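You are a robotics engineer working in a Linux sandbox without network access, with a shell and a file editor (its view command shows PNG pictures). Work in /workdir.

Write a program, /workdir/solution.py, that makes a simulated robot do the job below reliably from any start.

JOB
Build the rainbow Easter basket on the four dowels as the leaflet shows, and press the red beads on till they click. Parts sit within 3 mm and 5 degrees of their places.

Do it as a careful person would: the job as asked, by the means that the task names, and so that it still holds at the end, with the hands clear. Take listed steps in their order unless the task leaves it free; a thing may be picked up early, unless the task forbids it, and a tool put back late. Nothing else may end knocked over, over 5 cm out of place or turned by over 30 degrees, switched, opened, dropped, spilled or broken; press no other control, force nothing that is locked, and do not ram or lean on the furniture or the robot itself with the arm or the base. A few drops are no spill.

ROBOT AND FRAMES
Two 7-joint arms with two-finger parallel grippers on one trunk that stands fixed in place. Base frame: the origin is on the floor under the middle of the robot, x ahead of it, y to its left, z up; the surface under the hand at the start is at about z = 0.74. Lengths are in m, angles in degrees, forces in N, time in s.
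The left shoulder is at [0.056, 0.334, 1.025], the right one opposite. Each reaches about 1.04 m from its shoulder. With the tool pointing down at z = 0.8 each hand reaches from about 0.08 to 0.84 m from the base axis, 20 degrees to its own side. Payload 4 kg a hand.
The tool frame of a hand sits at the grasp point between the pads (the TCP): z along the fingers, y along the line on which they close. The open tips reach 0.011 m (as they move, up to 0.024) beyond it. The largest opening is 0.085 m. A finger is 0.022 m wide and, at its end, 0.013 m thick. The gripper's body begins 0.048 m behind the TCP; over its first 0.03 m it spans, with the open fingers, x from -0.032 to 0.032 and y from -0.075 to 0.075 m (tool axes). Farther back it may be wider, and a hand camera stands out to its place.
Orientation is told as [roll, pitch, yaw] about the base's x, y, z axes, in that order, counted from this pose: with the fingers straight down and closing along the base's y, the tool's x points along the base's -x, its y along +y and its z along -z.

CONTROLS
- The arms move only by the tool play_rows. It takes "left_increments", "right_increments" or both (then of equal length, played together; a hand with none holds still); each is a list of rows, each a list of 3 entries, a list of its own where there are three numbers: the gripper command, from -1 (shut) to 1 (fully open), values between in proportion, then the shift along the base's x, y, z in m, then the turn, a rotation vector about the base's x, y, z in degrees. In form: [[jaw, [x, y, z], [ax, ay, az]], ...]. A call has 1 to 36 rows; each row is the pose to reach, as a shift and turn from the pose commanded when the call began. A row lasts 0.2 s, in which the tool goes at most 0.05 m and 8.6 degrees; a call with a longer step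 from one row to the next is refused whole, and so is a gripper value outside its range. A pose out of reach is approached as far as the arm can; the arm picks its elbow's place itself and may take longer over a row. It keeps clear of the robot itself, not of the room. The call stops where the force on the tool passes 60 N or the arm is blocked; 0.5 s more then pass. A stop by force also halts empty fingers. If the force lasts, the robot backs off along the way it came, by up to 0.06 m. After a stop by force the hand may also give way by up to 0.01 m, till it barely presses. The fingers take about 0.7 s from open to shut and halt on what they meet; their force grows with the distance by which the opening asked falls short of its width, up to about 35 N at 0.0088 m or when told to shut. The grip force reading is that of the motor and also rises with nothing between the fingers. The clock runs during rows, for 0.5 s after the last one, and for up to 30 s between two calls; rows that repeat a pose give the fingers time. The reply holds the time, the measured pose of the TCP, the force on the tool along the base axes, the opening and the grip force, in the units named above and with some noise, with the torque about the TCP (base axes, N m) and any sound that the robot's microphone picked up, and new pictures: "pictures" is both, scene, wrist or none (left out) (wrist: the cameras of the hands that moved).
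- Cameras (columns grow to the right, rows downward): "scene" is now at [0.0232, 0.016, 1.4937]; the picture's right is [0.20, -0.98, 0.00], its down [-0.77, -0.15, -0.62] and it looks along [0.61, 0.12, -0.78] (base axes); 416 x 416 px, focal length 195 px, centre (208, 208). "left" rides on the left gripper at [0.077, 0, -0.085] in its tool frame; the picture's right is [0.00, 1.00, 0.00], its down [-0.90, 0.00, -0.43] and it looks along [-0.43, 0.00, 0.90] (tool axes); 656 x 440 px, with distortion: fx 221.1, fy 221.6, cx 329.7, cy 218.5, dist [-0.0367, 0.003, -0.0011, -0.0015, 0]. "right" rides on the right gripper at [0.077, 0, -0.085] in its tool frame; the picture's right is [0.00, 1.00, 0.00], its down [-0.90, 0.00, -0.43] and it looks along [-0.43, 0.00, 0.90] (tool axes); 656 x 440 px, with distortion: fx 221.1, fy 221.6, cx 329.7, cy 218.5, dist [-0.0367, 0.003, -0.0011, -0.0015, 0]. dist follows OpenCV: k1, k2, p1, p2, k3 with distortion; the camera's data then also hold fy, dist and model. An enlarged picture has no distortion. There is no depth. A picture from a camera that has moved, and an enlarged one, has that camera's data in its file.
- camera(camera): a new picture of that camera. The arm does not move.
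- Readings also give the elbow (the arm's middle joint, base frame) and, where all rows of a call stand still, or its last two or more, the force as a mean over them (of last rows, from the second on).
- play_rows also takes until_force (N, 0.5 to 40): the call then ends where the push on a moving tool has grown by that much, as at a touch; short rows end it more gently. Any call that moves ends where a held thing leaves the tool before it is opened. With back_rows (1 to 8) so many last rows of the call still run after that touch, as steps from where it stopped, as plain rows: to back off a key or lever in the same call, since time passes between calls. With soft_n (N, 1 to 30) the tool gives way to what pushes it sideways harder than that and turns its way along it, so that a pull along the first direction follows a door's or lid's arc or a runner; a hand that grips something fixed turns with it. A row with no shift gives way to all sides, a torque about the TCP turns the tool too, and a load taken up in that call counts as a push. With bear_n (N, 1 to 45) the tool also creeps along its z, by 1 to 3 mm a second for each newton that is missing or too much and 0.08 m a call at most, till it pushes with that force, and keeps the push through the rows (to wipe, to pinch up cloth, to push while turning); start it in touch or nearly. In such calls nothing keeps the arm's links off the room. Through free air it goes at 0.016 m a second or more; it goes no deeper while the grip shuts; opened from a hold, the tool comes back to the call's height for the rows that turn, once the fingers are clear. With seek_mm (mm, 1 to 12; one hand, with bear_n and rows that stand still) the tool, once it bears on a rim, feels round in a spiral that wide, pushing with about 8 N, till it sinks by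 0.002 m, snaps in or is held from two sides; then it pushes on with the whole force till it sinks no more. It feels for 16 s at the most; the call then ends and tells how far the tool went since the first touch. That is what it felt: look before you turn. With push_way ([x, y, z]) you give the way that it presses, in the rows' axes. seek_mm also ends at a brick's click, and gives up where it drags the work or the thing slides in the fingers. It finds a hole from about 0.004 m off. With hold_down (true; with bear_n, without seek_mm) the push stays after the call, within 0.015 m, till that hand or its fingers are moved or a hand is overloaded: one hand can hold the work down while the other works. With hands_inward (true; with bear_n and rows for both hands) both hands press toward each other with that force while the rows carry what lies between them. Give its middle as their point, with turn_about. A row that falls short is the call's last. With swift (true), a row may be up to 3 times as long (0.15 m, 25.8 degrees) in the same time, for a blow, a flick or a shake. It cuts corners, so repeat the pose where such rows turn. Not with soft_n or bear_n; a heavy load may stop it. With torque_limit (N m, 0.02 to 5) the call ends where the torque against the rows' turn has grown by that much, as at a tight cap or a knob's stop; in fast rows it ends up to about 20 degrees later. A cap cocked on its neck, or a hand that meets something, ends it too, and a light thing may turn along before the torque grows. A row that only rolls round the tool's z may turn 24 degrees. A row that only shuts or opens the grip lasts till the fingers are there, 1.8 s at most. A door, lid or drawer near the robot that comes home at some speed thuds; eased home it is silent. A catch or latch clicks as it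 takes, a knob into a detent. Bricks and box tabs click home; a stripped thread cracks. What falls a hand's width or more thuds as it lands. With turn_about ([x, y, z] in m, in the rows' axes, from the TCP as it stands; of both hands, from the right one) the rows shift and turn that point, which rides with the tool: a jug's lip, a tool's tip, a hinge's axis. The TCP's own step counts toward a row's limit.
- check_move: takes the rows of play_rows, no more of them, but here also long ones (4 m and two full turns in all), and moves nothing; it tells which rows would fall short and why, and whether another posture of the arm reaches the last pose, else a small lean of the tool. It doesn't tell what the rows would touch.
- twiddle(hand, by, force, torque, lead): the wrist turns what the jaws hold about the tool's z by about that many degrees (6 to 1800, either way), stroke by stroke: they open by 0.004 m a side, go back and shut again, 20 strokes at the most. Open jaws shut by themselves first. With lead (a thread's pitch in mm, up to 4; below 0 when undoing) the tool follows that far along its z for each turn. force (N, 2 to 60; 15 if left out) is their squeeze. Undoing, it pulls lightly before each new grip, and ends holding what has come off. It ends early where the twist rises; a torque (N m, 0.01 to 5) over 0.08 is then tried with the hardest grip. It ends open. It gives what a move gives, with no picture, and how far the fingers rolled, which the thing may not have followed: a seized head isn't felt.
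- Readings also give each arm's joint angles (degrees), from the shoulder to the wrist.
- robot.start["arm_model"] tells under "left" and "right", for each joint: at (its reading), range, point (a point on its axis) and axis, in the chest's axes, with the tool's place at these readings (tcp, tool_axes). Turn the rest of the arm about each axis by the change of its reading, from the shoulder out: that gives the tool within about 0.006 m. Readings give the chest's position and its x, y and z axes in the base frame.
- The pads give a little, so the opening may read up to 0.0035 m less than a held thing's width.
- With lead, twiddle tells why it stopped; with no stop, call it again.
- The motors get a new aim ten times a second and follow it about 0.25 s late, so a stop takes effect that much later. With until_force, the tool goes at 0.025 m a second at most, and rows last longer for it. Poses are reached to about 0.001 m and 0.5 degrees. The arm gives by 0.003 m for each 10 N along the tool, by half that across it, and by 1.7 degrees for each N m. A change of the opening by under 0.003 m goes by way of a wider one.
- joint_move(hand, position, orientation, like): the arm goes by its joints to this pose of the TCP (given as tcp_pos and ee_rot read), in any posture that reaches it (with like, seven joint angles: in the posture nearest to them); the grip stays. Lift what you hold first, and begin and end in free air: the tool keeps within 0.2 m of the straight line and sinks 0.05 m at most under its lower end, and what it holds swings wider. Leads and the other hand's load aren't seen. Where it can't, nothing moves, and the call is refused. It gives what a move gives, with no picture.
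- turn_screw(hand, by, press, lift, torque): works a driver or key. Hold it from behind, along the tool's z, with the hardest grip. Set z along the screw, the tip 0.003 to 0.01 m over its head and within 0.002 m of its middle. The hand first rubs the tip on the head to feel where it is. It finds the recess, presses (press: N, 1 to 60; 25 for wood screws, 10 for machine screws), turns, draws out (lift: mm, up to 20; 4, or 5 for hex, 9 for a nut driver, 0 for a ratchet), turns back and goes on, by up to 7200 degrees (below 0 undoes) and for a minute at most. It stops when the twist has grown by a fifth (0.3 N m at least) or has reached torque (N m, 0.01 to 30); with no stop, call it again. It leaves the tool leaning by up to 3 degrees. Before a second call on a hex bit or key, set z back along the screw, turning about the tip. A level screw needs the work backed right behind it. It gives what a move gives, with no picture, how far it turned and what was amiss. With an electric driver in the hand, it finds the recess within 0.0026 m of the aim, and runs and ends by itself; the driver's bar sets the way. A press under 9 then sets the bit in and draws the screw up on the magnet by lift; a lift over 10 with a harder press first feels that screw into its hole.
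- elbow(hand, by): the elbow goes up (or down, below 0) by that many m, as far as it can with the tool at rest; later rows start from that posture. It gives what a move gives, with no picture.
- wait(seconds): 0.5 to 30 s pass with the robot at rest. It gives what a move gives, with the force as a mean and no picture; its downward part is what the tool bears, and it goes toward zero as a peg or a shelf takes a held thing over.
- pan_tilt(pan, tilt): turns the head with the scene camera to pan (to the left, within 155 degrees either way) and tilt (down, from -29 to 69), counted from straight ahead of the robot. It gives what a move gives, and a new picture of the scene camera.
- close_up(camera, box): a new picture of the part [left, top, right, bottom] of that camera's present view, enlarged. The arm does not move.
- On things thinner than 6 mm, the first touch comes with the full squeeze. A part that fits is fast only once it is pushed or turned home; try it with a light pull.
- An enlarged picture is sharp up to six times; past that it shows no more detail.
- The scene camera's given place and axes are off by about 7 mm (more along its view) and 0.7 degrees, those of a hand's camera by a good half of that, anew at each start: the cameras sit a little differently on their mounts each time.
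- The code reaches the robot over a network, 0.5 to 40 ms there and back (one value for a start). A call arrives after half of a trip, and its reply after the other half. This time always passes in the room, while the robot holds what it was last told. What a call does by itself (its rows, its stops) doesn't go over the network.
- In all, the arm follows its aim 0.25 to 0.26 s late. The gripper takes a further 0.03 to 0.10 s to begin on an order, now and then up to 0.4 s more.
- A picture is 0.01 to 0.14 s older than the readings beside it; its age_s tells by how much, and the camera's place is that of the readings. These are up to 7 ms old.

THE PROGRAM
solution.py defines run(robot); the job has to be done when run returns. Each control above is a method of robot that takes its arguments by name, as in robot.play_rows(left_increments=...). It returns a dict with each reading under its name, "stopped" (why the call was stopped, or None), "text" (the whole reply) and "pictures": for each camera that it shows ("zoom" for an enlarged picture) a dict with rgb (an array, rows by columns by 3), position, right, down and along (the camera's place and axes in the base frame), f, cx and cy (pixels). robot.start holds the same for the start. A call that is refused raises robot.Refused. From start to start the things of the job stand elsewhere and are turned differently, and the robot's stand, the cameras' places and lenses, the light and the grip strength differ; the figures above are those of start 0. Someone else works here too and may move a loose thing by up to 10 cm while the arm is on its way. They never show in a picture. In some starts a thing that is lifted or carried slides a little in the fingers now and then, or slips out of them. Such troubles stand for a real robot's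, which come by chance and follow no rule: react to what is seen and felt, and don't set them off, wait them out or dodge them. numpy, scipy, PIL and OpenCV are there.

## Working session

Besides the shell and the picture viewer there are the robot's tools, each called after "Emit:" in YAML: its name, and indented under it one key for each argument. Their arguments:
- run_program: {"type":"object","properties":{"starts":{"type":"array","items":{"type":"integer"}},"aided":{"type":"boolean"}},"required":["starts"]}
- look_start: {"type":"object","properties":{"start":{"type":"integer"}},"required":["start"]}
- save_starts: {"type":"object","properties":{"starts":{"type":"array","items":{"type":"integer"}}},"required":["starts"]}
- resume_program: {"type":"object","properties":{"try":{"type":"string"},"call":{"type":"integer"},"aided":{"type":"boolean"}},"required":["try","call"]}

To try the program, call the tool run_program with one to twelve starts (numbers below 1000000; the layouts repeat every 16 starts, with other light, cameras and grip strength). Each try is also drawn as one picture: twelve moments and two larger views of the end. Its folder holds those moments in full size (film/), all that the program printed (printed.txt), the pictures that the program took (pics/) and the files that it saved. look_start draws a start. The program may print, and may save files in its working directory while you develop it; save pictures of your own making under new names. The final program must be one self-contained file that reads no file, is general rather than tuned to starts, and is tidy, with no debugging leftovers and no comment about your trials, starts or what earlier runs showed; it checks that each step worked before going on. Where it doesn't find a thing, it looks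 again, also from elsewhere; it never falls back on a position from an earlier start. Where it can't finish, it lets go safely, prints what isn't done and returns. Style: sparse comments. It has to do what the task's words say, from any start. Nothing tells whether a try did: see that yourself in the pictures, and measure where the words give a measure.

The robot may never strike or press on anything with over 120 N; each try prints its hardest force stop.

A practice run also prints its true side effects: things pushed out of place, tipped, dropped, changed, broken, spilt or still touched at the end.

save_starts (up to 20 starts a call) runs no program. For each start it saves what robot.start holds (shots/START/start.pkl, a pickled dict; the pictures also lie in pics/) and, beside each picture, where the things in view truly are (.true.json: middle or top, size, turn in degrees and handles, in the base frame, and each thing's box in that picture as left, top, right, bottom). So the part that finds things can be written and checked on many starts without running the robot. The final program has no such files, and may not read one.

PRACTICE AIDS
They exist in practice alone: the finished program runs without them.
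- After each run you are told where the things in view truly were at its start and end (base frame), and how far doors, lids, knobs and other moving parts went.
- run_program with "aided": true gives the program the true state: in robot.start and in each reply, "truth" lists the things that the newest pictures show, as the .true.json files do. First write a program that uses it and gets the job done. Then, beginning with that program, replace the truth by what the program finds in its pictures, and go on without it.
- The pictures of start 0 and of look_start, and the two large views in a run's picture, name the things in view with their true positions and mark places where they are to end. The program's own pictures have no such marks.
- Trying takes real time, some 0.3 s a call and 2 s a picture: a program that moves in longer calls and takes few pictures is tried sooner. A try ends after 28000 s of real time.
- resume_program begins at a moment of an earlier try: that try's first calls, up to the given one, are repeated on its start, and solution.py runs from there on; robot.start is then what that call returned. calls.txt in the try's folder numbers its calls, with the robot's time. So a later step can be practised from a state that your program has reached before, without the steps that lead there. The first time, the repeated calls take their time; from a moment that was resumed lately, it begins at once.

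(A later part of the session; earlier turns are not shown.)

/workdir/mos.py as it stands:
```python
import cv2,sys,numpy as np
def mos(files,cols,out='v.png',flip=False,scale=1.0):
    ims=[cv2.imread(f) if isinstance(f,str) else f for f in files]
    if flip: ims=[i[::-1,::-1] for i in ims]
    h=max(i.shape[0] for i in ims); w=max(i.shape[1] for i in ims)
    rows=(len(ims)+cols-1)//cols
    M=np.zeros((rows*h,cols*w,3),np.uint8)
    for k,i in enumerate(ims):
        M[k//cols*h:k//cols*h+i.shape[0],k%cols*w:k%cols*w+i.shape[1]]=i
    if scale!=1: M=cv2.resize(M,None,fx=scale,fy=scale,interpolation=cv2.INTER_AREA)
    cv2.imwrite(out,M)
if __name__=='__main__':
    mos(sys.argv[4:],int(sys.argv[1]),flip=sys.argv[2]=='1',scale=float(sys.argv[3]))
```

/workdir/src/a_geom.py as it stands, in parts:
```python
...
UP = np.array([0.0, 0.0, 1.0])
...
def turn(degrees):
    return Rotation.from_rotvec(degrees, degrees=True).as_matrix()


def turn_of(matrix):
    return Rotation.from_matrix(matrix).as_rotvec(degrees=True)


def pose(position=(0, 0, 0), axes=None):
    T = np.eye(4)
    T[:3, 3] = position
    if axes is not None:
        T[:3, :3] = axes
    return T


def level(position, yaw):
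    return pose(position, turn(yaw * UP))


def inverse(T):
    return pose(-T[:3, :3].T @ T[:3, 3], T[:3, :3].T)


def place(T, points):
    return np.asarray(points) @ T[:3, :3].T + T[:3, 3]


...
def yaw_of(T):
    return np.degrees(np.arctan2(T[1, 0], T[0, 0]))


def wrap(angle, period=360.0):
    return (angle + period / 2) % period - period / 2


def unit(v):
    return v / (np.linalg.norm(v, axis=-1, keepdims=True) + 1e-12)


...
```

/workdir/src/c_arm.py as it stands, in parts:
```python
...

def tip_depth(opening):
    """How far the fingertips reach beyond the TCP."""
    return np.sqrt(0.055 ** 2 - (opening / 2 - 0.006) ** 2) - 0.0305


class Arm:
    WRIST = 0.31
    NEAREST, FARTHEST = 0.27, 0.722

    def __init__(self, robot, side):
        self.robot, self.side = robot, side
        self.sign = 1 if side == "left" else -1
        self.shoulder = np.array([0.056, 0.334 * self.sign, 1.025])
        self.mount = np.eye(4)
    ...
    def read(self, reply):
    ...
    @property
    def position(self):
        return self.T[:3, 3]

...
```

View /workdir/v.png

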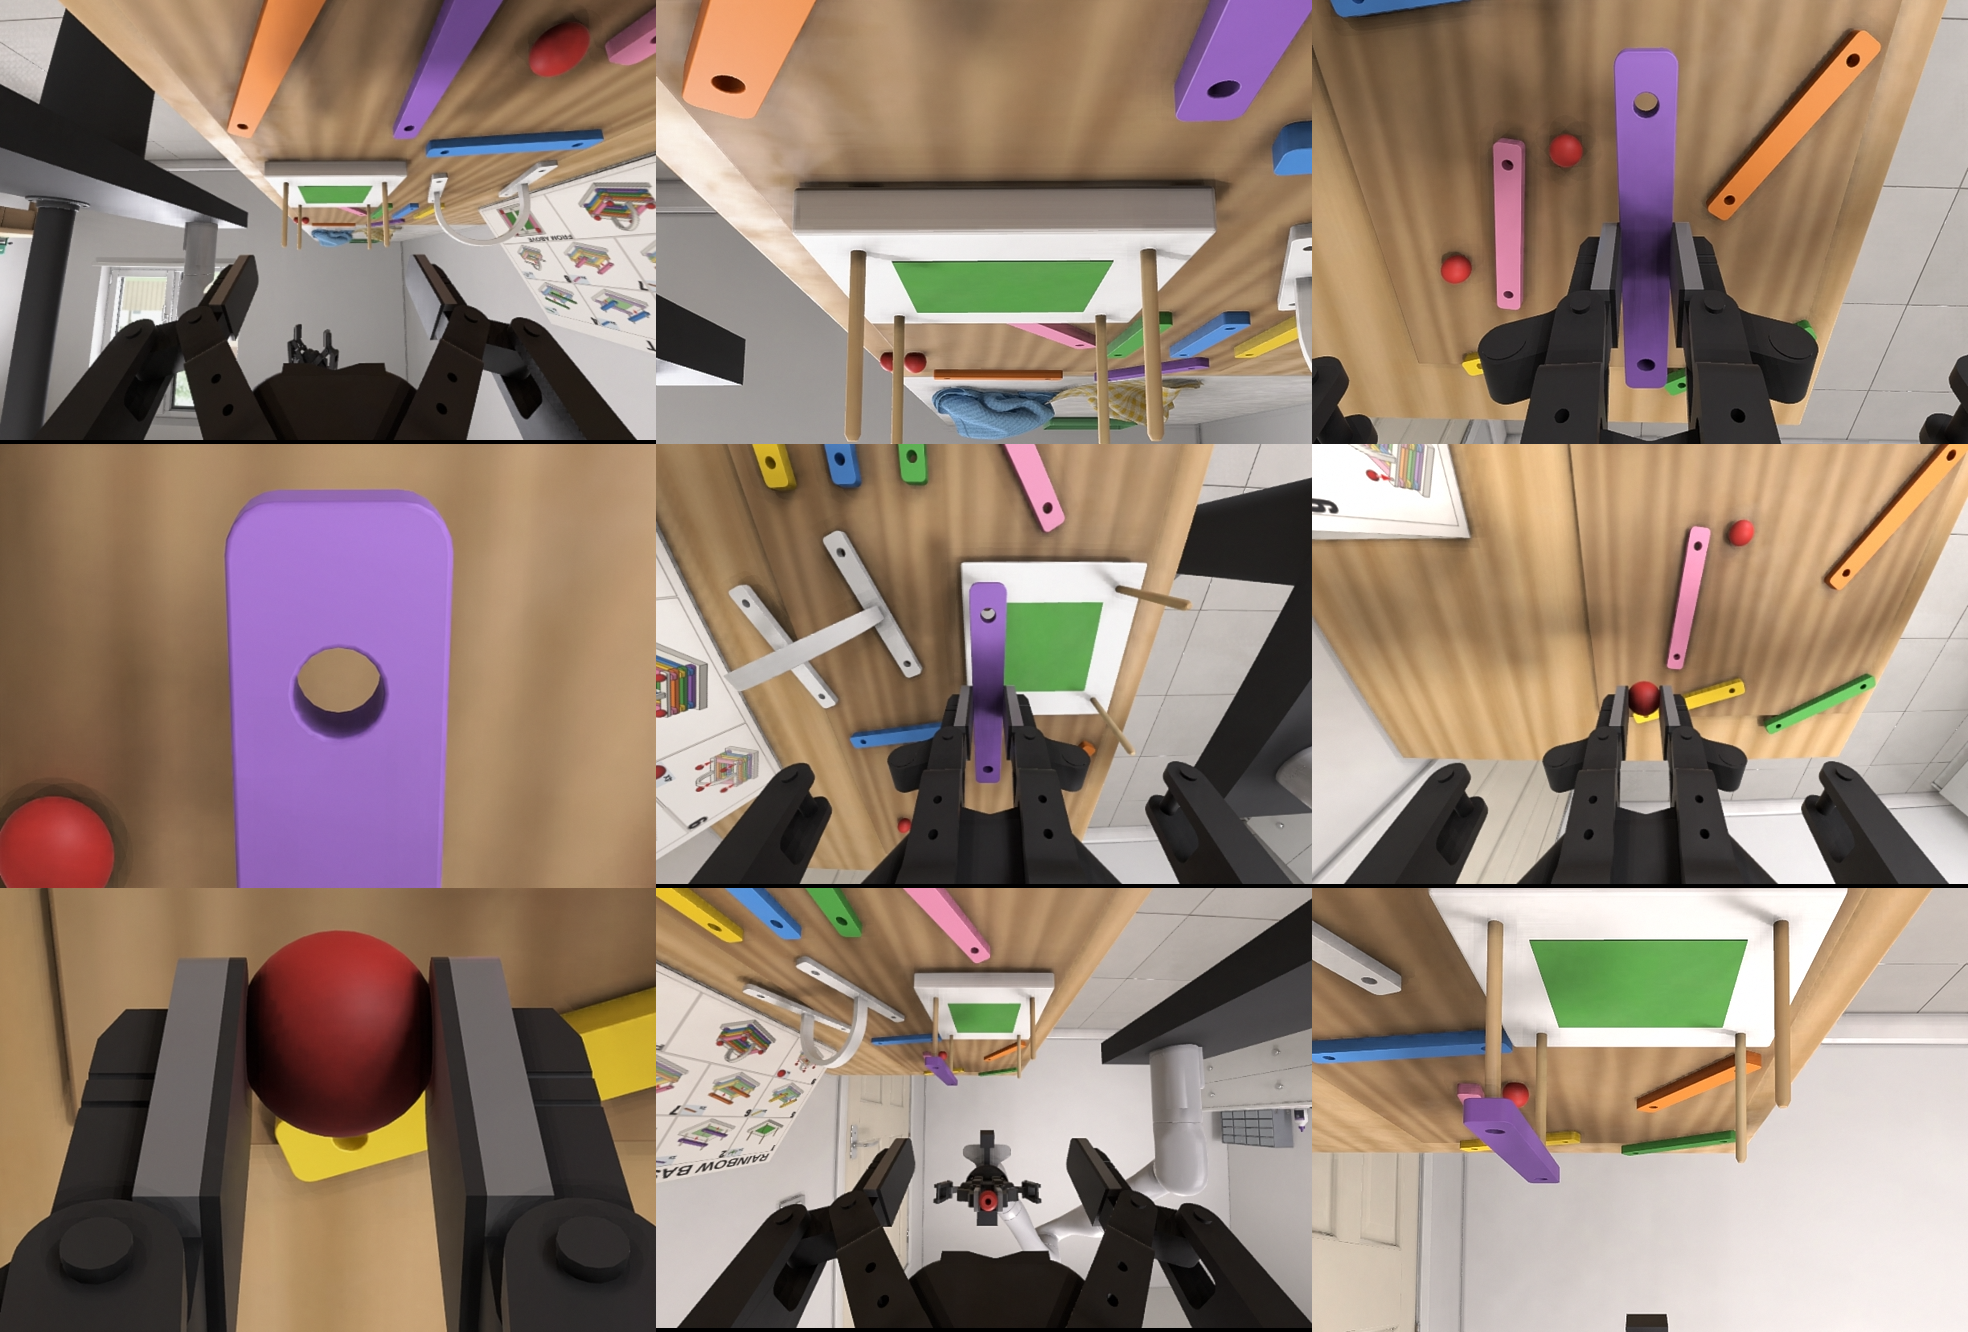

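```bash
cd /workdir && cat > src/b_shapes.py <<'E'


# ---------------------------------------------------------------- shapes

TABLE, BOARD = 0.740, 0.748
PITCH, THICK, WIDE = 0.055, 0.009, 0.018
DOWEL = 0.072
RAINBOW = ("purple", "blue", "green", "yellow", "orange", "pink")
CORNERS = np.array(list(itertools.product((-1.0, 1.0), repeat=3)))


def box(x, y, z):
    """Middle and half sizes of the box with these ranges."""
    ranges = np.array([x, y, z], float)
    return np.array([ranges.mean(1), np.abs(ranges[:, 1] - ranges[:, 0]) / 2])


def corners(b):
    return b[0] + CORNERS * b[1]


def circle(radius, count):
    angle = np.arange(count) * 2 * np.pi / count
    return radius * np.c_[np.cos(angle), np.sin(angle), 0 * angle]


def rounded_bar(half, radius):
    quarter = np.abs(circle(radius, 20)[:6])
    return (CORNERS[:, None] * (np.subtract(half, [radius, radius, 0]) + quarter)).reshape(-1, 3)


def tip_depth(opening):
    """How far the fingertips reach beyond the TCP."""
    return np.sqrt(0.055 ** 2 - (opening / 2 - 0.006) ** 2) - 0.0305


def finger_boxes(opening):
    tip, pad = tip_depth(opening), opening / 2
    return [box((-wide, wide), (side * pad, side * (pad + thick)), (tip - low, tip - high))
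            for side in (1, -1)
            for wide, thick, low, high in ((0.011, 0.0135, 0, 0.035), (0.014, 0.033, 0.035, 0.06))]


class Part:
    """A thing of the kit: convex pieces and holes as cameras see them, boxes to keep clear of."""
    holes = np.zeros((0, 3))

    def __init__(self, colour, T):
        self.colour, self.T = colour, T

    @property
    def position(self):
        return self.T[:3, 3]

    @property
    def outlines(self):
        return [(self.colour, piece) for piece in self.pieces]

    def hulls(self):
        return [place(self.T, corners(b)) for b in self.boxes]

    def points(self):
        return np.vstack(self.hulls())


class Slat(Part):
    name, symmetry, rest = "slat", 180, THICK / 2
    pieces = [rounded_bar((0.07, WIDE / 2, THICK / 2), 0.004)]
    holes = np.array([[PITCH, 0, 0], [-PITCH, 0, 0]])
    boxes = [box((-0.07, 0.07), (-WIDE / 2, WIDE / 2), (-THICK / 2, THICK / 2))]


class Hoop(Part):
    name, symmetry, rest = "hoop", 180, THICK / 2
    feet = np.array([[0, PITCH, 0], [0, -PITCH, 0]])
    pieces = list(Slat.pieces[0] + feet[:, None])
    holes = (Slat.holes + feet[:, None]).reshape(-1, 3)
    arch = circle(1, 32)[:17, [2, 0, 1]] * [0, PITCH, 0.081]
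    boxes = [Slat.boxes[0] + [foot, [0, 0, 0]] for foot in feet]
    boxes += [np.array([(a + b) / 2, np.abs(a - b) / 2 + [0.006, 0.003, 0.003]]) for a, b in zip(arch, arch[1:])]


class Bead(Part):
    name, symmetry, rest = "bead", 1, 0.0075
    pieces = [np.vstack([circle(0.0105 * np.cos(a), 40) + 0.0105 * np.sin(a) * UP
                         for a in np.linspace(-np.arcsin(0.0075 / 0.0105), np.pi / 2, 16)])]
    boxes = [box((-0.0095, 0.0095), (-0.0095, 0.0095), (-0.0075, 0.0105))]


class Base(Part):
    name, symmetry, rest = "base", 90, 0.019
    felt = corners(box((-0.044, 0.044), (-0.044, 0.044), (0.0005, 0.0005)))
    plate = box((-0.075, 0.075), (-0.075, 0.075), (-0.016, 0))
    pieces = [felt]
    outlines = [("green", felt), ("white", corners(plate))]
    dowels = np.array([[1, 1, 0], [1, -1, 0], [-1, 1, 0], [-1, -1, 0]]) * PITCH
    boxes = [plate] + [box((x - 0.003, x + 0.003), (y - 0.003, y + 0.003), (0, DOWEL)) for x, y, _ in dowels]
E
cat > src/c_vision.py <<'E'


# ---------------------------------------------------------------- pictures

SHADES = {"wood": (170, 135, 97), "white": (200, 196, 192), "red": (190, 52, 48), "purple": (140, 95, 175),
          "blue": (78, 130, 186), "green": (88, 150, 74), "yellow": (215, 182, 56), "orange": (225, 134, 62),
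          "pink": (215, 136, 166)}


def chroma(rgb):
    """Hue and saturation as a complex number."""
    r, g, b = np.moveaxis(np.asarray(rgb, np.float32), -1, 0)
    return (r - (g + b) / 2 + 0.866j * (g - b)) / (np.maximum(np.maximum(r, g), b) + 8)


def likeness(rgb, colour, own=None):
    """From 0 to 1: how much nearer these pixels are to a colour than to any other."""
    c = chroma(rgb)
    near = np.abs(c - chroma(SHADES[colour] if own is None else own))
    rival = np.min([np.abs(c - chroma(shade)) for name, shade in SHADES.items() if name != colour], axis=0)
    lit = np.clip((rgb.max(-1) - (45 if colour == "white" else 15)) / 25, 0, 1)
    return np.clip(0.5 + 1.5 * (rival - near) / (rival + near + 1e-6), 0, 1) * lit


def balanced(rgb):
    """The picture under light in which the wood has its usual shade."""
    rgb = np.asarray(rgb, np.float32)
    c = chroma(rgb)
    wood = (np.abs(np.angle(c, deg=True) - 31) < 14) & (np.abs(np.abs(c) - 0.37) < 0.17) & (rgb.max(-1) > 50)
    if wood.mean() < 0.05:
        return rgb
    gain = SHADES["wood"] / np.median(rgb[wood], axis=0)
    return rgb * (gain / gain.mean()).astype(np.float32)


class View:
    """A picture of a hand's camera."""

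    def __init__(self, picture, arm):
        self.picture, self.arm, self.tool, self.width = picture, arm, arm.T.copy(), arm.width
        axes = np.array([picture["right"], picture["down"], picture["along"]]).T
        self.nominal = pose(picture["position"], Rotation.from_matrix(axes).as_matrix())
        self.size = np.array(picture["rgb"].shape[1::-1])

    @cached_property
    def rgb(self):
        return balanced(self.picture["rgb"])

    @property
    def eye(self):
        return place(self.nominal, self.arm.mount[:3, 3])

    def project(self, points):
        p = self.picture
        local = place(inverse(self.nominal @ self.arm.mount), points)
        depth = np.maximum(local[..., 2], 0.005)
        x, y = local[..., 0] / depth, local[..., 1] / depth
        if "dist" in p:
            k1, k2, p1, p2, k3 = p["dist"]
            r = np.minimum(x * x + y * y, 4)
            k = 1 + r * (k1 + r * (k2 + r * k3)) + 2 * (p1 * y + p2 * x) * (r < 4)
            x, y = x * k + p2 * r, y * k + p1 * r
        return np.stack([p["f"] * x + p["cx"] - 0.5, p.get("fy", p["f"]) * y + p["cy"] - 0.5], -1)

    def scale(self, points):
        """Pixels per metre at these points."""
        return self.picture["f"] / np.maximum(place(inverse(self.nominal), points)[..., 2], 0.02)

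    def free(self, hulls=()):
        """A mask of the pixels that neither the gripper nor these convex things cover."""
        mask = np.ones(self.size[::-1], np.uint8)
        palm = box((-0.032, 0.032), (-0.075, 0.075), (-0.075, -0.05))
        links = [box((-0.02, 0.02), (s * (self.width / 2 - 0.002), s * 0.07), (-0.06, -0.034)) for s in (1, -1)]
        for hull in [place(self.tool, corners(b)) for b in finger_boxes(self.width) + links + [palm]] + list(hulls):
            uv = np.clip(self.project(hull), -5000, 5000)
            cv2.fillConvexPoly(mask, cv2.convexHull(np.round(uv).astype(np.int32)), 0)
        return cv2.erode(mask, np.ones((5, 5), np.uint8), borderValue=0)


def sample(image, uv):
    uv = np.atleast_3d(np.asarray(uv, np.float32).T).T if np.ndim(uv) == 2 else uv.astype(np.float32)
    return cv2.remap(image, np.ascontiguousarray(uv), None, cv2.INTER_LINEAR)


# ---------------------------------------------------------------- finding parts

class Plan:
    """The table as seen from above, put together from views."""
    CELL = 0.002

    def __init__(self, views, middle, half, z=BOARD + 0.004):
        x, y = (np.arange(m - h, m + h, self.CELL) for m, h in zip(middle, half))
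        self.grid = np.stack(np.broadcast_arrays(x[None, :], y[:, None], z), -1)
        self.rgb = np.zeros(self.grid.shape, np.float32)
        best = np.zeros(self.grid.shape[:2])
        for view in views:
            uv, ray = view.project(self.grid), view.eye - self.grid
            worth = sample(view.free(), uv) * ray[..., 2] ** 2 / np.linalg.norm(ray, axis=-1) ** 3
            self.rgb[worth > best] = sample(view.rgb, uv)[worth > best]
            best = np.maximum(best, worth)
        self.seen = best > 0
        self.wood = likeness(self.rgb, "wood")

    @classmethod
    def stencil(cls, kind, yaw, grow):
        """The cells that a part covers, grown by so many metres."""
        half = int((np.linalg.norm(np.vstack(kind.pieces)[:, :2], axis=1).max() + 0.03) / cls.CELL)
        mask = np.zeros((2 * half + 1,) * 2, np.uint8)
        for piece in kind.pieces:
            cells = place(level((0, 0, 0), yaw), piece)[:, :2] / cls.CELL + half
            cv2.fillConvexPoly(mask, cv2.convexHull(np.round(cells * 16).astype(np.int32)), 1, shift=4)
        if grow < 0:
            return cv2.distanceTransform(mask, cv2.DIST_L2, 5) > -grow / cls.CELL
        return cv2.distanceTransform(1 - mask, cv2.DIST_L2, 5) <= grow / cls.CELL

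    def find(self, kind, colour, least=0.4, most=8):
        """Likely parts of this kind and colour, best first, each with its score and the share of wood round it."""
        member = likeness(self.rgb, colour).astype(np.float32)
        yaws = np.arange(0, kind.symmetry, 4)
        score, best = np.full(member.shape, -1.0), np.zeros(member.shape)
        for yaw in yaws:
            inside = self.stencil(kind, yaw, -0.002)
            ring = self.stencil(kind, yaw, 0.011) & ~self.stencil(kind, yaw, 0.003)
            match = cv2.filter2D(member, -1, inside / inside.sum() - ring / ring.sum(), borderType=cv2.BORDER_CONSTANT)
            best[match > score] = yaw
            score = np.maximum(score, match)
        found = []
        while len(found) < most and score.max() > least:
            cell = np.unravel_index(score.argmax(), score.shape)
            part = kind(colour, level(self.grid[cell], best[cell]))
            part.score = score[cell]
            gap = distance(part.T, kind.boxes, self.grid)
            part.setting = self.wood[(gap > 0.006) & (gap < 0.03) & self.seen].mean()
            score[(gap < 0.012) | (np.linalg.norm(self.grid - part.position, axis=-1) < 0.02)] = -1
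            found.append(part)
        return found


def distance(T, boxes, points):
    """How far the points are from the nearest of these boxes; below zero inside one."""
    local = place(inverse(T), points)
    nearest = np.inf
    for middle, half in boxes:
        beyond = np.abs(local - middle) - half
        nearest = np.minimum(nearest, np.linalg.norm(np.maximum(beyond, 0), axis=-1) + np.minimum(beyond.max(-1), 0))
    return nearest


# ---------------------------------------------------------------- measuring parts

def silhouette(view, T, piece):
    """Points along the outline of a convex piece, and the outline's direction at each."""
    ring = cv2.convexHull(view.project(place(T, piece)).astype(np.float32), returnPoints=False)[:, 0]
    loop = piece[np.r_[ring, ring[0]]]
    steps = np.diff(loop, axis=0)
    run = np.r_[0, np.cumsum(np.linalg.norm(steps, axis=1) + 1e-9)]
    # Short sides count for more than their length: they alone fix a slat lengthwise.
    worth = np.r_[0, np.cumsum(np.minimum(np.diff(run), 0.02 + 0.25 * np.diff(run)))]
    at = np.interp((np.arange(60) + 0.5) / 60 * worth[-1], worth, run)
    index = np.searchsorted(run, at) - 1
    return loop[index] + (at - run[index])[:, None] * unit(steps[index]), unit(steps[index])


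def edge_marks(view, free, T, points, along, reach, inside):
    """Looks across an expected outline for the real one; inside rates colours as on its inner side."""
    world = place(T, points)
    uv = view.project(world)
    tangent = unit(view.project(place(T, points + 1e-4 * along)) - uv)
    normal = np.c_[tangent[:, 1], -tangent[:, 0]]
    scale = view.scale(world)
    span = np.maximum(reach * scale, 1.5)
    steps = np.arange(-np.ceil(span.max()) - 5, np.ceil(span.max()) + 5.1, 0.5)
    track = uv[:, None] + steps[:, None] * normal[:, None]
    profile = sample(view.rgb, track)
    rating = inside(profile)
    drop = (rating[:, :-8] - rating[:, 8:]) * (sample(free, track)[:, 4:-4] > 0)
    favour = np.exp(-0.5 * (steps[4:-4] / span[:, None]) ** 2) * (np.abs(steps[4:-4]) <= span[:, None] + 1)
    rows = np.arange(len(uv))
    peak = np.argmax(drop * favour, axis=1)
    found = drop[rows, peak] * (favour[rows, peak] > 0) > 0.35
    # The edge lies where the colour is halfway between its two sides.
    window = profile[rows[:, None], np.clip(peak[:, None] + np.arange(-1, 10), 0, len(steps) - 1)]
    change = window[:, -1] - window[:, 0]
    share = np.einsum("ijk,ik->ij", window - window[:, :1], change) / ((change ** 2).sum(1, keepdims=True) + 1e-6)
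    offset = steps[peak + 4] + 0.5 * (5.5 - np.clip(share, 0, 1).sum(1))
    shown = sample(free, uv)[0] > 0
    keep = shown & found
    return dict(view=view, points=points[keep], uv=(uv + offset[:, None] * normal)[keep], normal=normal[keep],
                scale=scale[keep], shown=shown.sum())


def marks_of(part, T, view, free, reach):
    marks = []
    for colour, piece in part.outlines:
        points, along = silhouette(view, T, piece)
        inner = view.project(place(T, piece.mean(0) + 0.75 * (points - piece.mean(0))))
        shades = sample(view.rgb, inner)[0]
        shades = shades[(likeness(shades, colour) > 0.2) & (sample(free, inner)[0] > 0)]
        own = np.median(shades, axis=0) if len(shades) > 8 else None
        marks.append(edge_marks(view, free, T, points, along, reach, lambda rgb: likeness(rgb, colour, own)))
    for hole in part.holes:
        ray = unit(place(inverse(T), view.eye) - hole)
        if abs(ray[2]) < 0.35:
            continue
        middle, rim = hole + np.sign(ray[2]) * THICK / 2 * UP, circle(1, 16)
        face = np.median(sample(view.rgb, view.project(place(T, middle + 0.0065 * rim)))[0], axis=0)

        def differs(rgb):
            return np.clip(np.linalg.norm(rgb - face, axis=-1) / (np.linalg.norm(face) + 1) / 0.3, 0, 1)
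        along = -np.sign(ray[2]) * np.cross(UP, rim)
        marks.append(dict(edge_marks(view, free, T, middle + 0.0037 * rim, along, min(reach, 0.0025), differs), hole=True))
    return marks


def misses(mark, T):
    """How far, in metres, the edges found lie from the outline."""
    return ((mark["view"].project(place(T, mark["points"])) - mark["uv"]) * mark["normal"]).sum(1) / mark["scale"]


def fit(part, views, spread, reach=0.008, hidden=(), arm=None):
    """The pose at which the part's outline meets the edges in the views, and the share of it that does.

    spread is how far the pose may be off: along the part's axes in mm, about them in degrees.
    Given an arm, the seat of its camera is fitted too."""
    def moved(x):
        if arm:
            arm.mount = pose(x[6:9] * 0.004, turn(x[9:] * 0.6))
        return part.T @ pose(x[:3] * spread[:3] / 1000, turn(x[3:6] * spread[3:]))

    def residuals(x):
        T = moved(x)
        off = np.concatenate([misses(mark, T) for mark in marks]) / (0.25 * reach)
        return np.r_[np.sign(off) * np.sqrt(np.log1p(off ** 2)), x * 0.0005 / (0.25 * reach)]

    x = np.zeros(12 if arm else 6)
    frees = [view.free(hidden) for view in views]
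    for reach in np.geomspace(reach, 0.0012, 5):
        marks = [mark for view, free in zip(views, frees) for mark in marks_of(part, moved(x), view, free, reach)]
        x = least_squares(residuals, x, max_nfev=8, diff_step=None).x
    T = moved(x)
    hits = [np.exp(-0.5 * (misses(mark, T) * np.minimum(mark["scale"], 2000)) ** 2).sum() for mark in marks]
    return T, sum(hits) / max(sum(mark["shown"] for mark in marks), 25 * len(views))
E
python - <<'E'
import re
s=open('/workdir/src/c_arm.py').read()
s=s[:s.index('def tip_depth')]+s[s.index('class Arm'):]
open('/workdir/src/d_arm.py','w').write(s)
E
rm src/c_arm.py
cat > dev/lib.py <<'E'
import sys,glob,pickle,time,types; sys.path.insert(0,'/workdir')
from mos import mos
exec(''.join(open(f).read() for f in sorted(glob.glob('/workdir/src/*.py'))))
np.set_printoptions(suppress=True,linewidth=200,precision=3)
class Fake:
    def __init__(s,side): s.side=side; s.mount=np.eye(4)
def views_of(L,arms=None):
    arms=arms or {s:Fake(s) for s in('left','right')}
    V=[]
    for e in L:
        a=arms[e['side']]; a.T=e['T']; a.width=e['width']; v=View(e['pic'],a); v.e=e; V.append(v)
    return V,arms
def draw(v,parts,hidden=(),k=1,reach=.0012):
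    im=cv2.resize(np.clip(v.picture['rgb'],0,255).astype(np.uint8)[...,::-1],None,fx=k,fy=k,interpolation=cv2.INTER_CUBIC)
    fr=v.free(hidden)
    cs,_=cv2.findContours(cv2.resize(fr,None,fx=k,fy=k,interpolation=0),cv2.RETR_LIST,cv2.CHAIN_APPROX_NONE); cv2.drawContours(im,cs,-1,(255,255,0),1)
    for p in parts:
        for m in marks_of(p,p.T,v,fr,reach):
            for u,d in zip(m['uv'],misses(m,p.T)): cv2.circle(im,tuple(np.round((u+.5)*k-.5).astype(int)),1,(0,255,0) if abs(d)<.0005 else (0,0,255),-1)
        for c,piece in p.outlines:
            h=cv2.convexHull(np.round(((v.project(place(p.T,piece))+.5)*k-.5)*16).clip(-1e6,1e6).astype(np.int32)); cv2.polylines(im,[h],True,(255,0,0),1,cv2.LINE_AA,4) if k>1 else None
    return im
E
cat > dev/t1.py <<'E'
from lib import *
out={}
for f in sorted(glob.glob('/workdir/runs/009*/log.pkl')):
    V,arms=views_of(pickle.load(open(f,'rb')))
    tb=[t for t in V[0].e['truth'] if 'base' in t['name']][0]
    print(f.split('/')[-2],tb['centre'],tb['yaw'],tb['tilt'])
    for a in arms.values():
        cal=[v for v in V if v.arm is a and v.e['tag']=='cal']
        t0=time.time()
        b=Plan(cal[2:3],tb['centre'],(.15,.15),BOARD+.019).find(Base,'green')[0]
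        T,q=fit(b,cal,np.array([10,10,1,1,1,5.]),0.012,arm=a); b.T=T
        print('  ',a.side,round(b.score,2),round(b.setting,2),T[:3,3]*1e3,round(wrap(yaw_of(T),90),2),np.degrees(T[:2,2]),round(q,2),'mount',a.mount[:3,3]*1e3,turn_of(a.mount[:3,:3]),round(time.time()-t0,1))
        out[f,a.side]=a.mount,T
    if '28' in f: mos([draw(v,[b]) for v in cal[:4]],2,'/workdir/v.png')
pickle.dump(out,open('/workdir/dev/mounts.pkl','wb'))
E
cd dev && python t1.py
```

```text
009_start17 [0.452, 0.075, 0.794] -90.0 0
   left 1.0 0.94 [452.127  74.949 766.884] -0.09 [0.131 0.119] 0.94 mount [1.67  0.467 4.568] [0.3   0.086 0.274] 1.6
   right 1.0 0.94 [451.954  74.76  767.946] -0.03 [0.247 0.305] 0.93 mount [-3.048 -0.278  3.429] [ 0.484 -0.231  0.304] 1.6
009_start18 [0.302, 0.075, 0.794] -90.0 0
   left 1.0 0.96 [302.005  75.291 767.02 ] 0.12 [ 0.056 -0.091] 0.9 mount [0.746 0.033 8.805] [-0.164 -0.088 -0.163] 1.8
   right 1.0 0.93 [302.245  75.406 767.728] 0.05 [0.285 0.077] 0.92 mount [0.02  0.445 1.083] [ 0.317 -0.015 -0.498] 1.7
009_start20 [0.425, 0.062, 0.794] 82.0 0
   left 0.98 0.81 [424.874  62.43  766.86 ] -7.84 [ 0.088 -0.017] 0.94 mount [-0.911  2.958 -4.88 ] [-0.332  0.098 -0.33 ] 1.5
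   right 1.0 0.83 [425.346  62.331 767.64 ] -7.8 [0.558 0.169] 0.91 mount [-2.475  0.134  3.073] [ 0.212 -0.216  0.37 ] 1.6
009_start22 [0.417, 0.206, 0.794] -173.0 0
   left 0.97 0.72 [417.366 206.482 767.432] 6.98 [ 0.073 -0.168] 0.89 mount [ 0.678 -0.425 -6.317] [ 0.055 -0.612 -0.153] 1.6
   right 1.0 0.72 [417.784 206.378 768.08 ] 7.08 [ 0.388 -0.027] 0.89 mount [3.151 1.371 0.087] [-0.269  0.266 -0.135] 1.5
009_start24 [0.498, -0.03, 0.794] -87.0 0
   left 0.96 0.99 [498.438 -29.895 767.43 ] 3.19 [0.154 0.27 ] 0.92 mount [-1.535  0.382 -9.34 ] [-0.277 -0.219  0.326] 1.6
   right 1.0 1.0 [498.28  -30.    768.119] 3.24 [0.265 0.393] 0.91 mount [1.592 5.782 1.602] [0.447 0.419 0.075] 1.6
009_start26 [0.411, 0.105, 0.794] 95.0 0
   left 0.97 1.0 [410.548 106.057 767.194] 5.35 [ 0.114 -0.221] 0.93 mount [ 3.177  0.284 -7.746] [ 0.072  0.365 -0.123] 1.7
   right 0.98 0.98 [410.741 105.997 767.474] 5.42 [ 0.112 -0.012] 0.93 mount [-0.377  2.395 -1.981] [0.458 0.042 0.048] 1.7
009_start27 [0.352, 0.075, 0.794] -90.0 0
   left 1.0 0.84 [352.269  74.915 767.44 ] -0.18 [0.171 0.056] 0.92 mount [1.085 2.912 0.758] [-0.24   0.074  0.089] 1.7
   right 1.0 0.84 [352.408  74.614 767.685] 0.11 [0.23  0.498] 0.9 mount [ 0.489  4.715 -1.964] [ 0.393  0.146 -0.273] 1.7
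009_start28 [0.528, 0.06, 0.794] 174.0 0
   left 1.0 0.98 [528.562  60.534 766.518] -5.88 [-0.061  0.127] 0.94 mount [-0.974 -0.133 -1.067] [ 0.019  0.034 -0.134] 1.5
   right 1.0 0.98 [528.661  60.507 768.11 ] -5.75 [0.249 0.166] 0.93 mount [1.009 2.603 5.016] [ 0.381 -0.129  0.282] 1.6
009_start29 [0.367, 0.045, 0.794] -173.0 0
   left 0.98 0.68 [366.74   45.062 766.134] 7.5 [0.321 0.243] 0.82 mount [ 0.013  0.629 -4.047] [-0.146  0.416 -0.122] 1.7
   right 1.0 0.72 [366.467  45.249 767.801] 7.52 [0.444 0.206] 0.89 mount [-1.352  4.73   1.911] [ 0.719 -0.155 -0.29 ] 1.6
```

```bash
cd /workdir/dev && cat > t2.py <<'E'
from lib import *
M=pickle.load(open('mounts.pkl','rb'))
sets=[]
for f in sorted(glob.glob('/workdir/runs/009*/log.pkl')):
    V,arms=views_of(pickle.load(open(f,'rb')))
    for a in arms.values():
        a.mount,T=M[f,a.side]; b=Base('green',T)
        cal=[v for v in V if v.arm is a and v.e['tag']=='cal']
        sets.append((a,T,[m for v in cal for m in marks_of(b,T,v,v.free(),.002)],a.mount.copy(),f))
def res(g,x,s):
    a,T,ms,m0,f=s; a.mount=m0@pose(x[6:9]*1e-3,turn(x[9:])); T=T@pose(x[:3]*1e-3,turn(x[3:6])); out=[]
    for i,m in enumerate(ms):
        p=m['points'].copy()
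        if i%2==0: p[:,:2]*=1+g[0]/44; p[:,2]+=g[1]*1e-3
        else: p[:,2]*=1+g[2]/16; p[:,:2]*=1+g[5]/75
        out.append(((m['view'].project(place(T,p))+g[3:5]*[1,1]-m['uv'])*m['normal']).sum(1)+g[6]*0)
    return np.concatenate(out)
for s in sets[:18]:
    r=least_squares(lambda y:np.r_[res(np.r_[y[:3],0,0,y[3],0],y[4:],s),y[:4]*.1],np.zeros(16),loss='cauchy',f_scale=.3)
    x=r.x[4:]; T=s[1]@pose(x[:3]*1e-3,turn(x[3:6]))
    print(s[4][-12:-8],s[0].side,r.x[:4],T[:3,3]*1e3,np.degrees(T[:2,2]),np.median(abs(r.fun)).round(3))
E
python t2.py
```

```text
rt17 left [-0.134  0.608  0.057 -0.252] [452.208  74.949 766.317] [0.136 0.162] 0.145
rt17 right [-0.099  1.792 -4.756  0.254] [452.028  74.851 766.166] [0.196 0.413] 0.117
rt18 left [-0.118  0.876 -1.325 -0.401] [302.087  75.219 765.698] [-0.112 -0.043] 0.108
rt18 right [-0.087  1.03  -6.05   0.064] [302.251  75.447 766.654] [0.234 0.015] 0.103
rt20 left [-0.197  0.666 -1.055 -0.147] [424.933  62.39  766.064] [0.102 0.095] 0.094
rt20 right [-0.04   1.498 -2.761 -0.151] [425.378  62.35  765.892] [0.255 0.075] 0.094
rt22 left [-0.222  0.411 -0.249 -0.509] [417.467 206.421 766.714] [-0.017 -0.125] 0.146
rt22 right [-0.042  1.119 -2.61  -0.222] [417.772 206.35  766.982] [-0.034 -0.035] 0.086
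rt24 left [ 0.048  0.586 -0.851 -0.105] [498.429 -29.884 767.048] [0.083 0.302] 0.128
rt24 right [-0.082  1.713 -4.496  0.109] [498.344 -29.944 766.408] [0.162 0.342] 0.112
rt26 left [-0.074  0.453 -0.744 -0.481] [410.606 105.983 766.348] [-0.034 -0.138] 0.127
rt26 right [-0.234  1.034 -3.26  -0.344] [410.751 105.996 765.931] [ 0.108 -0.001] 0.09
rt27 left [-0.033  0.534 -0.819 -0.388] [352.344  74.899 766.63 ] [0.046 0.239] 0.146
rt27 right [-0.247  1.84  -4.13  -0.156] [352.451  74.541 765.64 ] [0.278 0.227] 0.121
rt28 left [ 0.073  0.529  0.156 -0.076] [528.602  60.545 766.148] [-0.082  0.116] 0.115
rt28 right [-0.058  1.837 -4.695  0.259] [528.745  60.579 766.277] [0.295 0.098] 0.117
rt29 left [-0.316  1.027  4.47  -0.521] [366.323  44.876 766.288] [0.349 0.203] 0.226
rt29 right [-0.153  2.004 -5.513  0.37 ] [366.493  45.372 765.667] [0.35  0.295] 0.112
```

View /workdir/v.png

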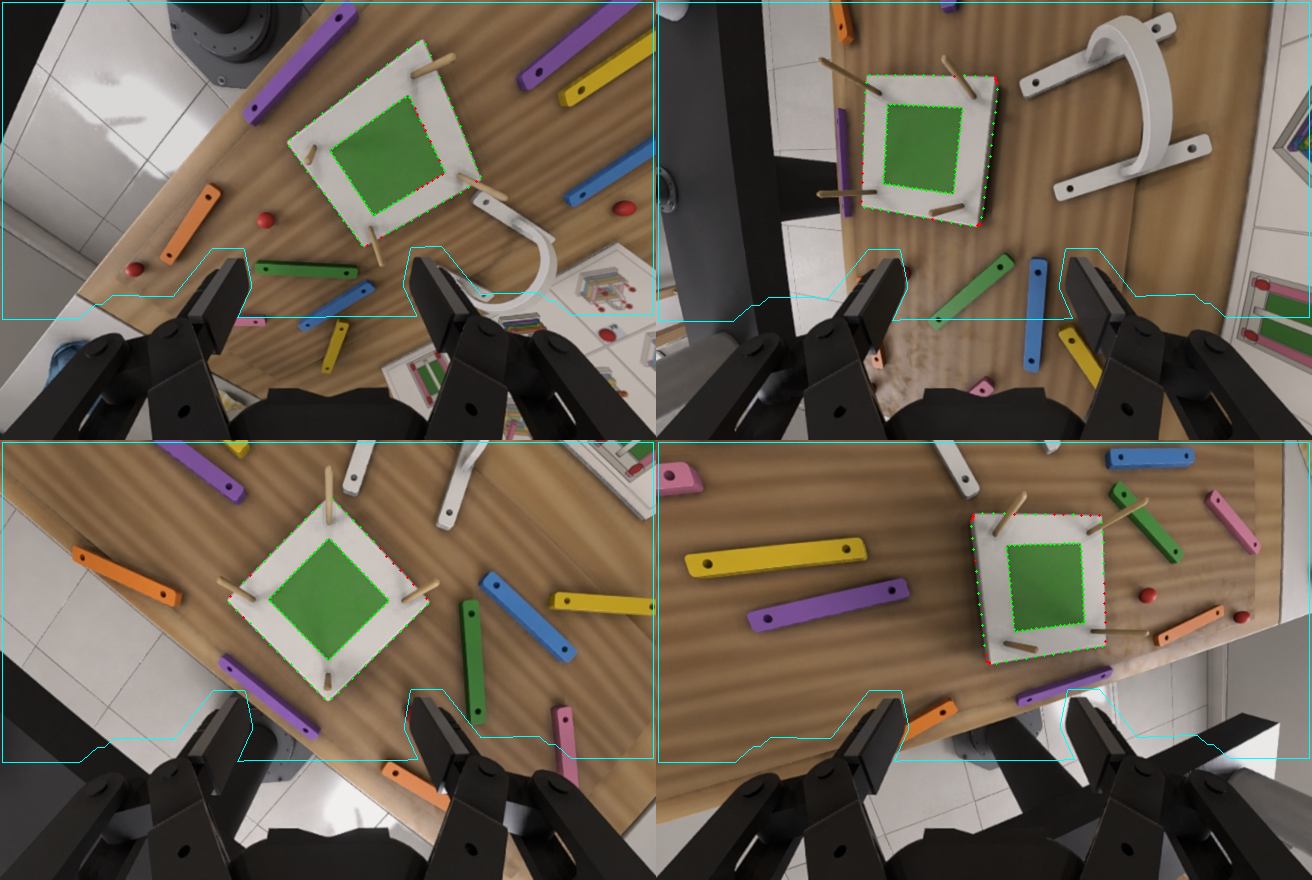

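```bash
cd /workdir && python - <<'E'
s=open('src/b_shapes.py').read()
s=s.replace('''    holes = np.zeros((0, 3))
''','''    holes = np.zeros((0, 3))
    clear_above = -1.0
''')
s=s.replace('''    outlines = [("green", felt), ("white", corners(plate))]
''','''    outlines = [("green", felt), ("white", corners(box((-0.075, 0.075), (-0.075, 0.075), (-0.0101, -0.0001))) * np.where(CORNERS[:, 2:] < 0, 0.995, 1))]
    clear_above = -0.003
''')
open('src/b_shapes.py','w').write(s)
s=open('src/c_vision.py').read()
s=s.replace('''        inner = view.project(place(T, piece.mean(0)''','''        keep = points[:, 2] > part.clear_above
        points, along = points[keep], along[keep]
        inner = view.project(place(T, piece.mean(0)''')
s=s.replace('''        palm = box((-0.032, 0.032), (-0.075, 0.075), (-0.075, -0.05))
        links = [box((-0.02, 0.02), (s * (self.width / 2 - 0.002), s * 0.07), (-0.06, -0.034)) for s in (1, -1)]
''','''        palm = box((-0.032, 0.032), (-0.04, 0.04), (-0.085, -0.07))
        links = [box((-0.018, 0.018), (s * self.width / 2, s * 0.066), (-0.075, -0.045)) for s in (1, -1)]
''')
open('src/c_vision.py','w').write(s)
E
cd dev; python t1.py; sed -i 's/p\[:,2\]\*=1+g\[2\]\/16/p[:,2]+=g[2]*1e-3/' t2.py; cat >> t2.py <<'E'
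def allres(y):
    g=np.r_[y[0],0,y[1],y[2:5],0]
    return np.concatenate([res(g,y[5+12*i:17+12*i]*[1,1,1,0,0,1,1,1,1,1,1,1],(s[0],level(s[1][:3,3],yaw_of(s[1])))+s[2:]) for i,s in enumerate(sets)]+[y*.01])
r=least_squares(allres,np.zeros(5+12*len(sets)),loss='cauchy',f_scale=.3,max_nfev=12)
print('felt half, plate dz, pp, plate half',r.x[:5],np.median(abs(r.fun)))
for i,s in enumerate(sets): print((level(s[1][:3,3],yaw_of(s[1]))@pose(r.x[5+12*i:8+12*i]*1e-3))[:3,3]*1e3)
E
python t2.py
```

```text
009_start17 [0.452, 0.075, 0.794] -90.0 0
   left 1.0 0.94 [452.111  75.018 766.847] -0.12 [0.099 0.182] 0.94 mount [1.544 0.481 4.657] [0.317 0.097 0.299] 1.6
   right 1.0 0.94 [451.997  74.821 767.663] 0.0 [0.268 0.401] 0.94 mount [-3.118 -0.64   3.742] [ 0.43  -0.216  0.3  ] 1.5
009_start18 [0.302, 0.075, 0.794] -90.0 0
   left 1.0 0.96 [302.028  75.346 766.805] 0.03 [-0.095 -0.066] 0.92 mount [1.003 0.063 9.1  ] [-0.132 -0.178 -0.104] 1.5
   right 1.0 0.93 [302.246  75.423 767.531] 0.04 [0.208 0.001] 0.96 mount [-0.102  0.292  1.279] [ 0.301  0.007 -0.475] 1.5
009_start20 [0.425, 0.062, 0.794] 82.0 0
   left 0.98 0.81 [424.864  62.469 766.811] -7.88 [0.047 0.017] 0.94 mount [-0.851  3.132 -4.724] [-0.281  0.078 -0.315] 1.6
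   right 1.0 0.83 [425.397  62.365 767.329] -7.81 [0.562 0.127] 0.92 mount [-2.535 -0.231  3.422] [ 0.154 -0.198  0.376] 1.6
009_start22 [0.417, 0.206, 0.794] -173.0 0
   left 0.97 0.72 [417.304 206.598 767.58 ] 6.87 [ 0.004 -0.062] 0.91 mount [ 0.763 -0.372 -6.482] [ 0.051 -0.663 -0.064] 1.6
   right 1.0 0.72 [417.801 206.427 767.851] 7.06 [ 0.34  -0.013] 0.9 mount [3.096 1.212 0.343] [-0.284  0.274 -0.125] 1.5
009_start24 [0.498, -0.03, 0.794] -87.0 0
   left 0.96 0.99 [498.481 -29.89  767.301] 3.19 [0.125 0.316] 0.92 mount [-1.285  0.345 -9.016] [-0.265 -0.268  0.333] 1.6
   right 1.0 1.0 [498.338 -29.953 767.834] 3.26 [0.351 0.389] 0.93 mount [1.656 5.71  2.063] [0.468 0.41  0.048] 1.5
009_start26 [0.411, 0.105, 0.794] 95.0 0
   left 0.97 1.0 [410.578 106.05  766.928] 5.34 [ 0.021 -0.19 ] 0.94 mount [ 3.275  0.384 -7.29 ] [ 0.124  0.344 -0.134] 1.5
   right 0.98 0.98 [410.856 106.098 766.874] 5.45 [0.272 0.13 ] 0.95 mount [-0.285  2.069 -1.335] [0.429 0.034 0.031] 1.5
009_start27 [0.352, 0.075, 0.794] -90.0 0
   left 1.0 0.84 [352.276  74.936 767.193] -0.2 [0.115 0.071] 0.92 mount [1.151 2.589 1.146] [-0.278  0.055  0.085] 1.7
   right 1.0 0.84 [352.488  74.667 767.16 ] 0.1 [0.31  0.576] 0.93 mount [ 0.468  4.679 -1.33 ] [ 0.423  0.159 -0.273] 1.7
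009_start28 [0.528, 0.06, 0.794] 174.0 0
   left 1.0 0.98 [528.573  60.578 766.509] -5.92 [-0.057  0.118] 0.94 mount [-1.006  0.024 -0.983] [ 0.065  0.032 -0.111] 1.8
   right 1.0 0.98 [528.707  60.565 767.848] -5.75 [0.291 0.2  ] 0.94 mount [1.051 2.241 5.336] [ 0.329 -0.137  0.28 ] 1.7
009_start29 [0.367, 0.045, 0.794] -173.0 0
   left 0.98 0.68 [365.583  44.774 768.599] 8.09 [0.199 0.006] 0.83 mount [ 1.425  0.481 -6.919] [-0.363  0.416 -0.642] 1.7
   right 1.0 0.72 [366.515  45.309 767.472] 7.5 [0.479 0.266] 0.9 mount [-1.387  4.308  2.304] [ 0.657 -0.145 -0.291] 1.7
rt17 left [-0.069  0.252 -0.255 -0.096] [452.153  75.002 766.67 ] [0.095 0.22 ] 0.15
rt17 right [-0.093  0.939 -0.94   0.338] [452.059  74.859 767.037] [0.242 0.388] 0.109
rt18 left [-0.099  0.392 -0.393 -0.358] [302.113  75.267 766.144] [-0.108  0.002] 0.097
rt18 right [-0.083  0.529 -0.531  0.131] [302.261  75.454 767.186] [ 0.234 -0.009] 0.098
rt20 left [-0.164  0.307 -0.306 -0.043] [424.899  62.43  766.472] [0.059 0.107] 0.091
rt20 right [-0.035  0.738 -0.739 -0.112] [425.398  62.355 766.672] [0.281 0.066] 0.09
rt22 left [-0.18   0.196 -0.197 -0.391] [417.419 206.521 767.103] [-0.047 -0.037] 0.126
rt22 right [-0.032  0.591 -0.59  -0.135] [417.784 206.377 767.505] [-0.022 -0.028] 0.081
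rt24 left [ 0.029  0.385 -0.383 -0.003] [498.467 -29.888 767.18 ] [0.074 0.282] 0.126
rt24 right [-0.081  0.907 -0.906  0.195] [498.372 -29.931 767.208] [0.192 0.324] 0.103
rt26 left [-0.117  0.311 -0.311 -0.404] [410.656 105.981 766.351] [-0.063 -0.129] 0.103
rt26 right [-0.231  0.516 -0.515 -0.292] [410.773 106.007 766.435] [0.133 0.007] 0.079
rt27 left [-0.041  0.356 -0.356 -0.222] [352.325  74.898 766.83 ] [0.023 0.218] 0.138
rt27 right [-0.235  0.918 -0.918 -0.081] [352.468  74.566 766.584] [0.302 0.273] 0.108
rt28 left [ 0.095  0.238 -0.237 -0.   ] [528.587  60.587 766.436] [-0.087  0.123] 0.108
rt28 right [-0.054  0.924 -0.924  0.309] [528.761  60.595 767.196] [0.295 0.107] 0.112
rt29 left [-0.096  0.444 -0.444 -0.063] [365.744  44.813 768.077] [ 0.079 -0.016] 0.161
rt29 right [-0.151  1.009 -1.009  0.42 ] [366.507  45.393 766.647] [0.322 0.299] 0.109
felt half, plate dz, pp, plate half [-0.079 -1.018 -0.051 -0.792 -0.069] 0.12555524400222545
[452.151  74.903 767.132]
[451.942  74.727 767.702]
[302.106  75.314 766.762]
[302.164  75.435 767.571]
[424.908  62.401 766.914]
[425.329  62.331 767.359]
[417.364 206.679 768.223]
[417.776 206.386 768.011]
[498.478 -29.968 767.53 ]
[498.289 -30.053 767.988]
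[410.644 106.055 766.955]
[410.756 106.039 767.165]
[352.292  74.826 767.27 ]
[352.39   74.49  767.583]
[528.653  60.497 766.769]
[528.631  60.528 767.835]
[365.78   44.826 768.446]
[366.384  45.272 767.426]
```

```bash
cd /workdir/dev && sed -i 's/(0.0005, 0.0005)/(0.001, 0.001)/; s/(-0.0101, -0.0001)/(-0.01, -0.0002)/' ../src/b_shapes.py && sed -i "s/if '28' in f: mos.*//; s/        out\[f,a.side\]=a.mount,T/        out[f,a.side]=a.mount,T\n        if '29' in f and a.side=='left': mos([draw(v,[b],k=2)[0:620,330:1000] for v in cal],3,'\/workdir\/v.png')/; s/10,10,1,1,1,5./10,10,.5,.3,.3,5./" t1.py && python t1.py
```

```text
009_start17 [0.452, 0.075, 0.794] -90.0 0
   left 1.0 0.94 [452.128  75.013 766.569] -0.12 [0.053 0.157] 0.95 mount [1.499 0.43  4.855] [0.318 0.11  0.298] 1.8
   right 1.0 0.94 [451.989  74.811 767.23 ] 0.02 [0.208 0.301] 0.95 mount [-3.069 -1.073  3.894] [ 0.351 -0.227  0.293] 1.7
009_start18 [0.302, 0.075, 0.794] -90.0 0
   left 1.0 0.96 [302.043  75.357 766.495] 0.03 [-0.109  0.003] 0.94 mount [1.009 0.349 9.445] [-0.041 -0.184 -0.097] 1.7
   right 1.0 0.93 [302.225  75.433 767.138] 0.03 [ 0.158 -0.019] 0.96 mount [-0.217 -0.078  1.434] [ 0.232  0.029 -0.46 ] 1.5
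009_start20 [0.425, 0.062, 0.794] 82.0 0
   left 0.98 0.81 [424.871  62.442 766.464] -7.88 [0.009 0.027] 0.94 mount [-0.855  3.385 -4.399] [-0.203  0.08  -0.307] 1.7
   right 1.0 0.83 [425.394  62.368 766.874] -7.81 [0.28  0.118] 0.94 mount [-2.367 -0.256  3.638] [ 0.17  -0.236  0.369] 1.6
009_start22 [0.417, 0.206, 0.794] -173.0 0
   left 0.97 0.72 [417.342 206.618 767.28 ] 6.87 [-0.071  0.025] 0.91 mount [ 0.814 -0.021 -6.196] [ 0.148 -0.67  -0.07 ] 1.6
   right 1.0 0.72 [417.796 206.426 767.411] 7.07 [0.092 0.02 ] 0.92 mount [3.174 1.201 0.547] [-0.27   0.255 -0.129] 1.6
009_start24 [0.498, -0.03, 0.794] -87.0 0
   left 0.96 0.99 [498.476 -29.901 766.97 ] 3.15 [0.069 0.26 ] 0.93 mount [-1.29   0.794 -8.704] [-0.156 -0.27   0.348] 1.6
   right 1.0 1.0 [498.327 -29.975 767.397] 3.31 [0.163 0.317] 0.94 mount [1.621 5.313 2.175] [0.393 0.424 0.026] 1.6
009_start26 [0.411, 0.105, 0.794] 95.0 0
   left 0.97 1.0 [410.599 106.062 766.551] 5.35 [-0.009 -0.123] 0.95 mount [ 3.151  0.592 -6.876] [ 0.198  0.372 -0.126] 1.7
   right 0.98 0.98 [410.8   106.061 766.728] 5.44 [0.17  0.058] 0.96 mount [-0.363  1.794 -1.395] [0.365 0.052 0.032] 1.5
009_start27 [0.352, 0.075, 0.794] -90.0 0
   left 1.0 0.84 [352.277  74.925 766.808] -0.19 [-0.028  0.141] 0.93 mount [1.24  2.825 1.525] [-0.197  0.035  0.09 ] 1.6
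   right 1.0 0.84 [352.477  74.592 766.912] 0.1 [0.327 0.374] 0.94 mount [ 0.873  4.586 -1.274] [ 0.408  0.074 -0.298] 1.6
009_start28 [0.528, 0.06, 0.794] 174.0 0
   left 1.0 0.98 [528.604  60.572 766.239] -5.91 [-0.08   0.073] 0.94 mount [-1.143  0.299 -0.742] [ 0.143  0.063 -0.098] 1.5
   right 1.0 0.98 [528.695  60.552 767.345] -5.74 [0.196 0.076] 0.95 mount [1.005 1.729 5.529] [ 0.236 -0.126  0.275] 1.6
009_start29 [0.367, 0.045, 0.794] -173.0 0
   left 0.98 0.68 [365.686  44.799 767.818] 7.99 [ 0.022 -0.041] 0.83 mount [ 1.531  0.634 -6.175] [-0.275  0.358 -0.574] 1.8
   right 1.0 0.72 [366.452  45.315 767.042] 7.51 [0.291 0.203] 0.91 mount [-1.421  3.906  2.362] [ 0.575 -0.143 -0.302] 1.7
```

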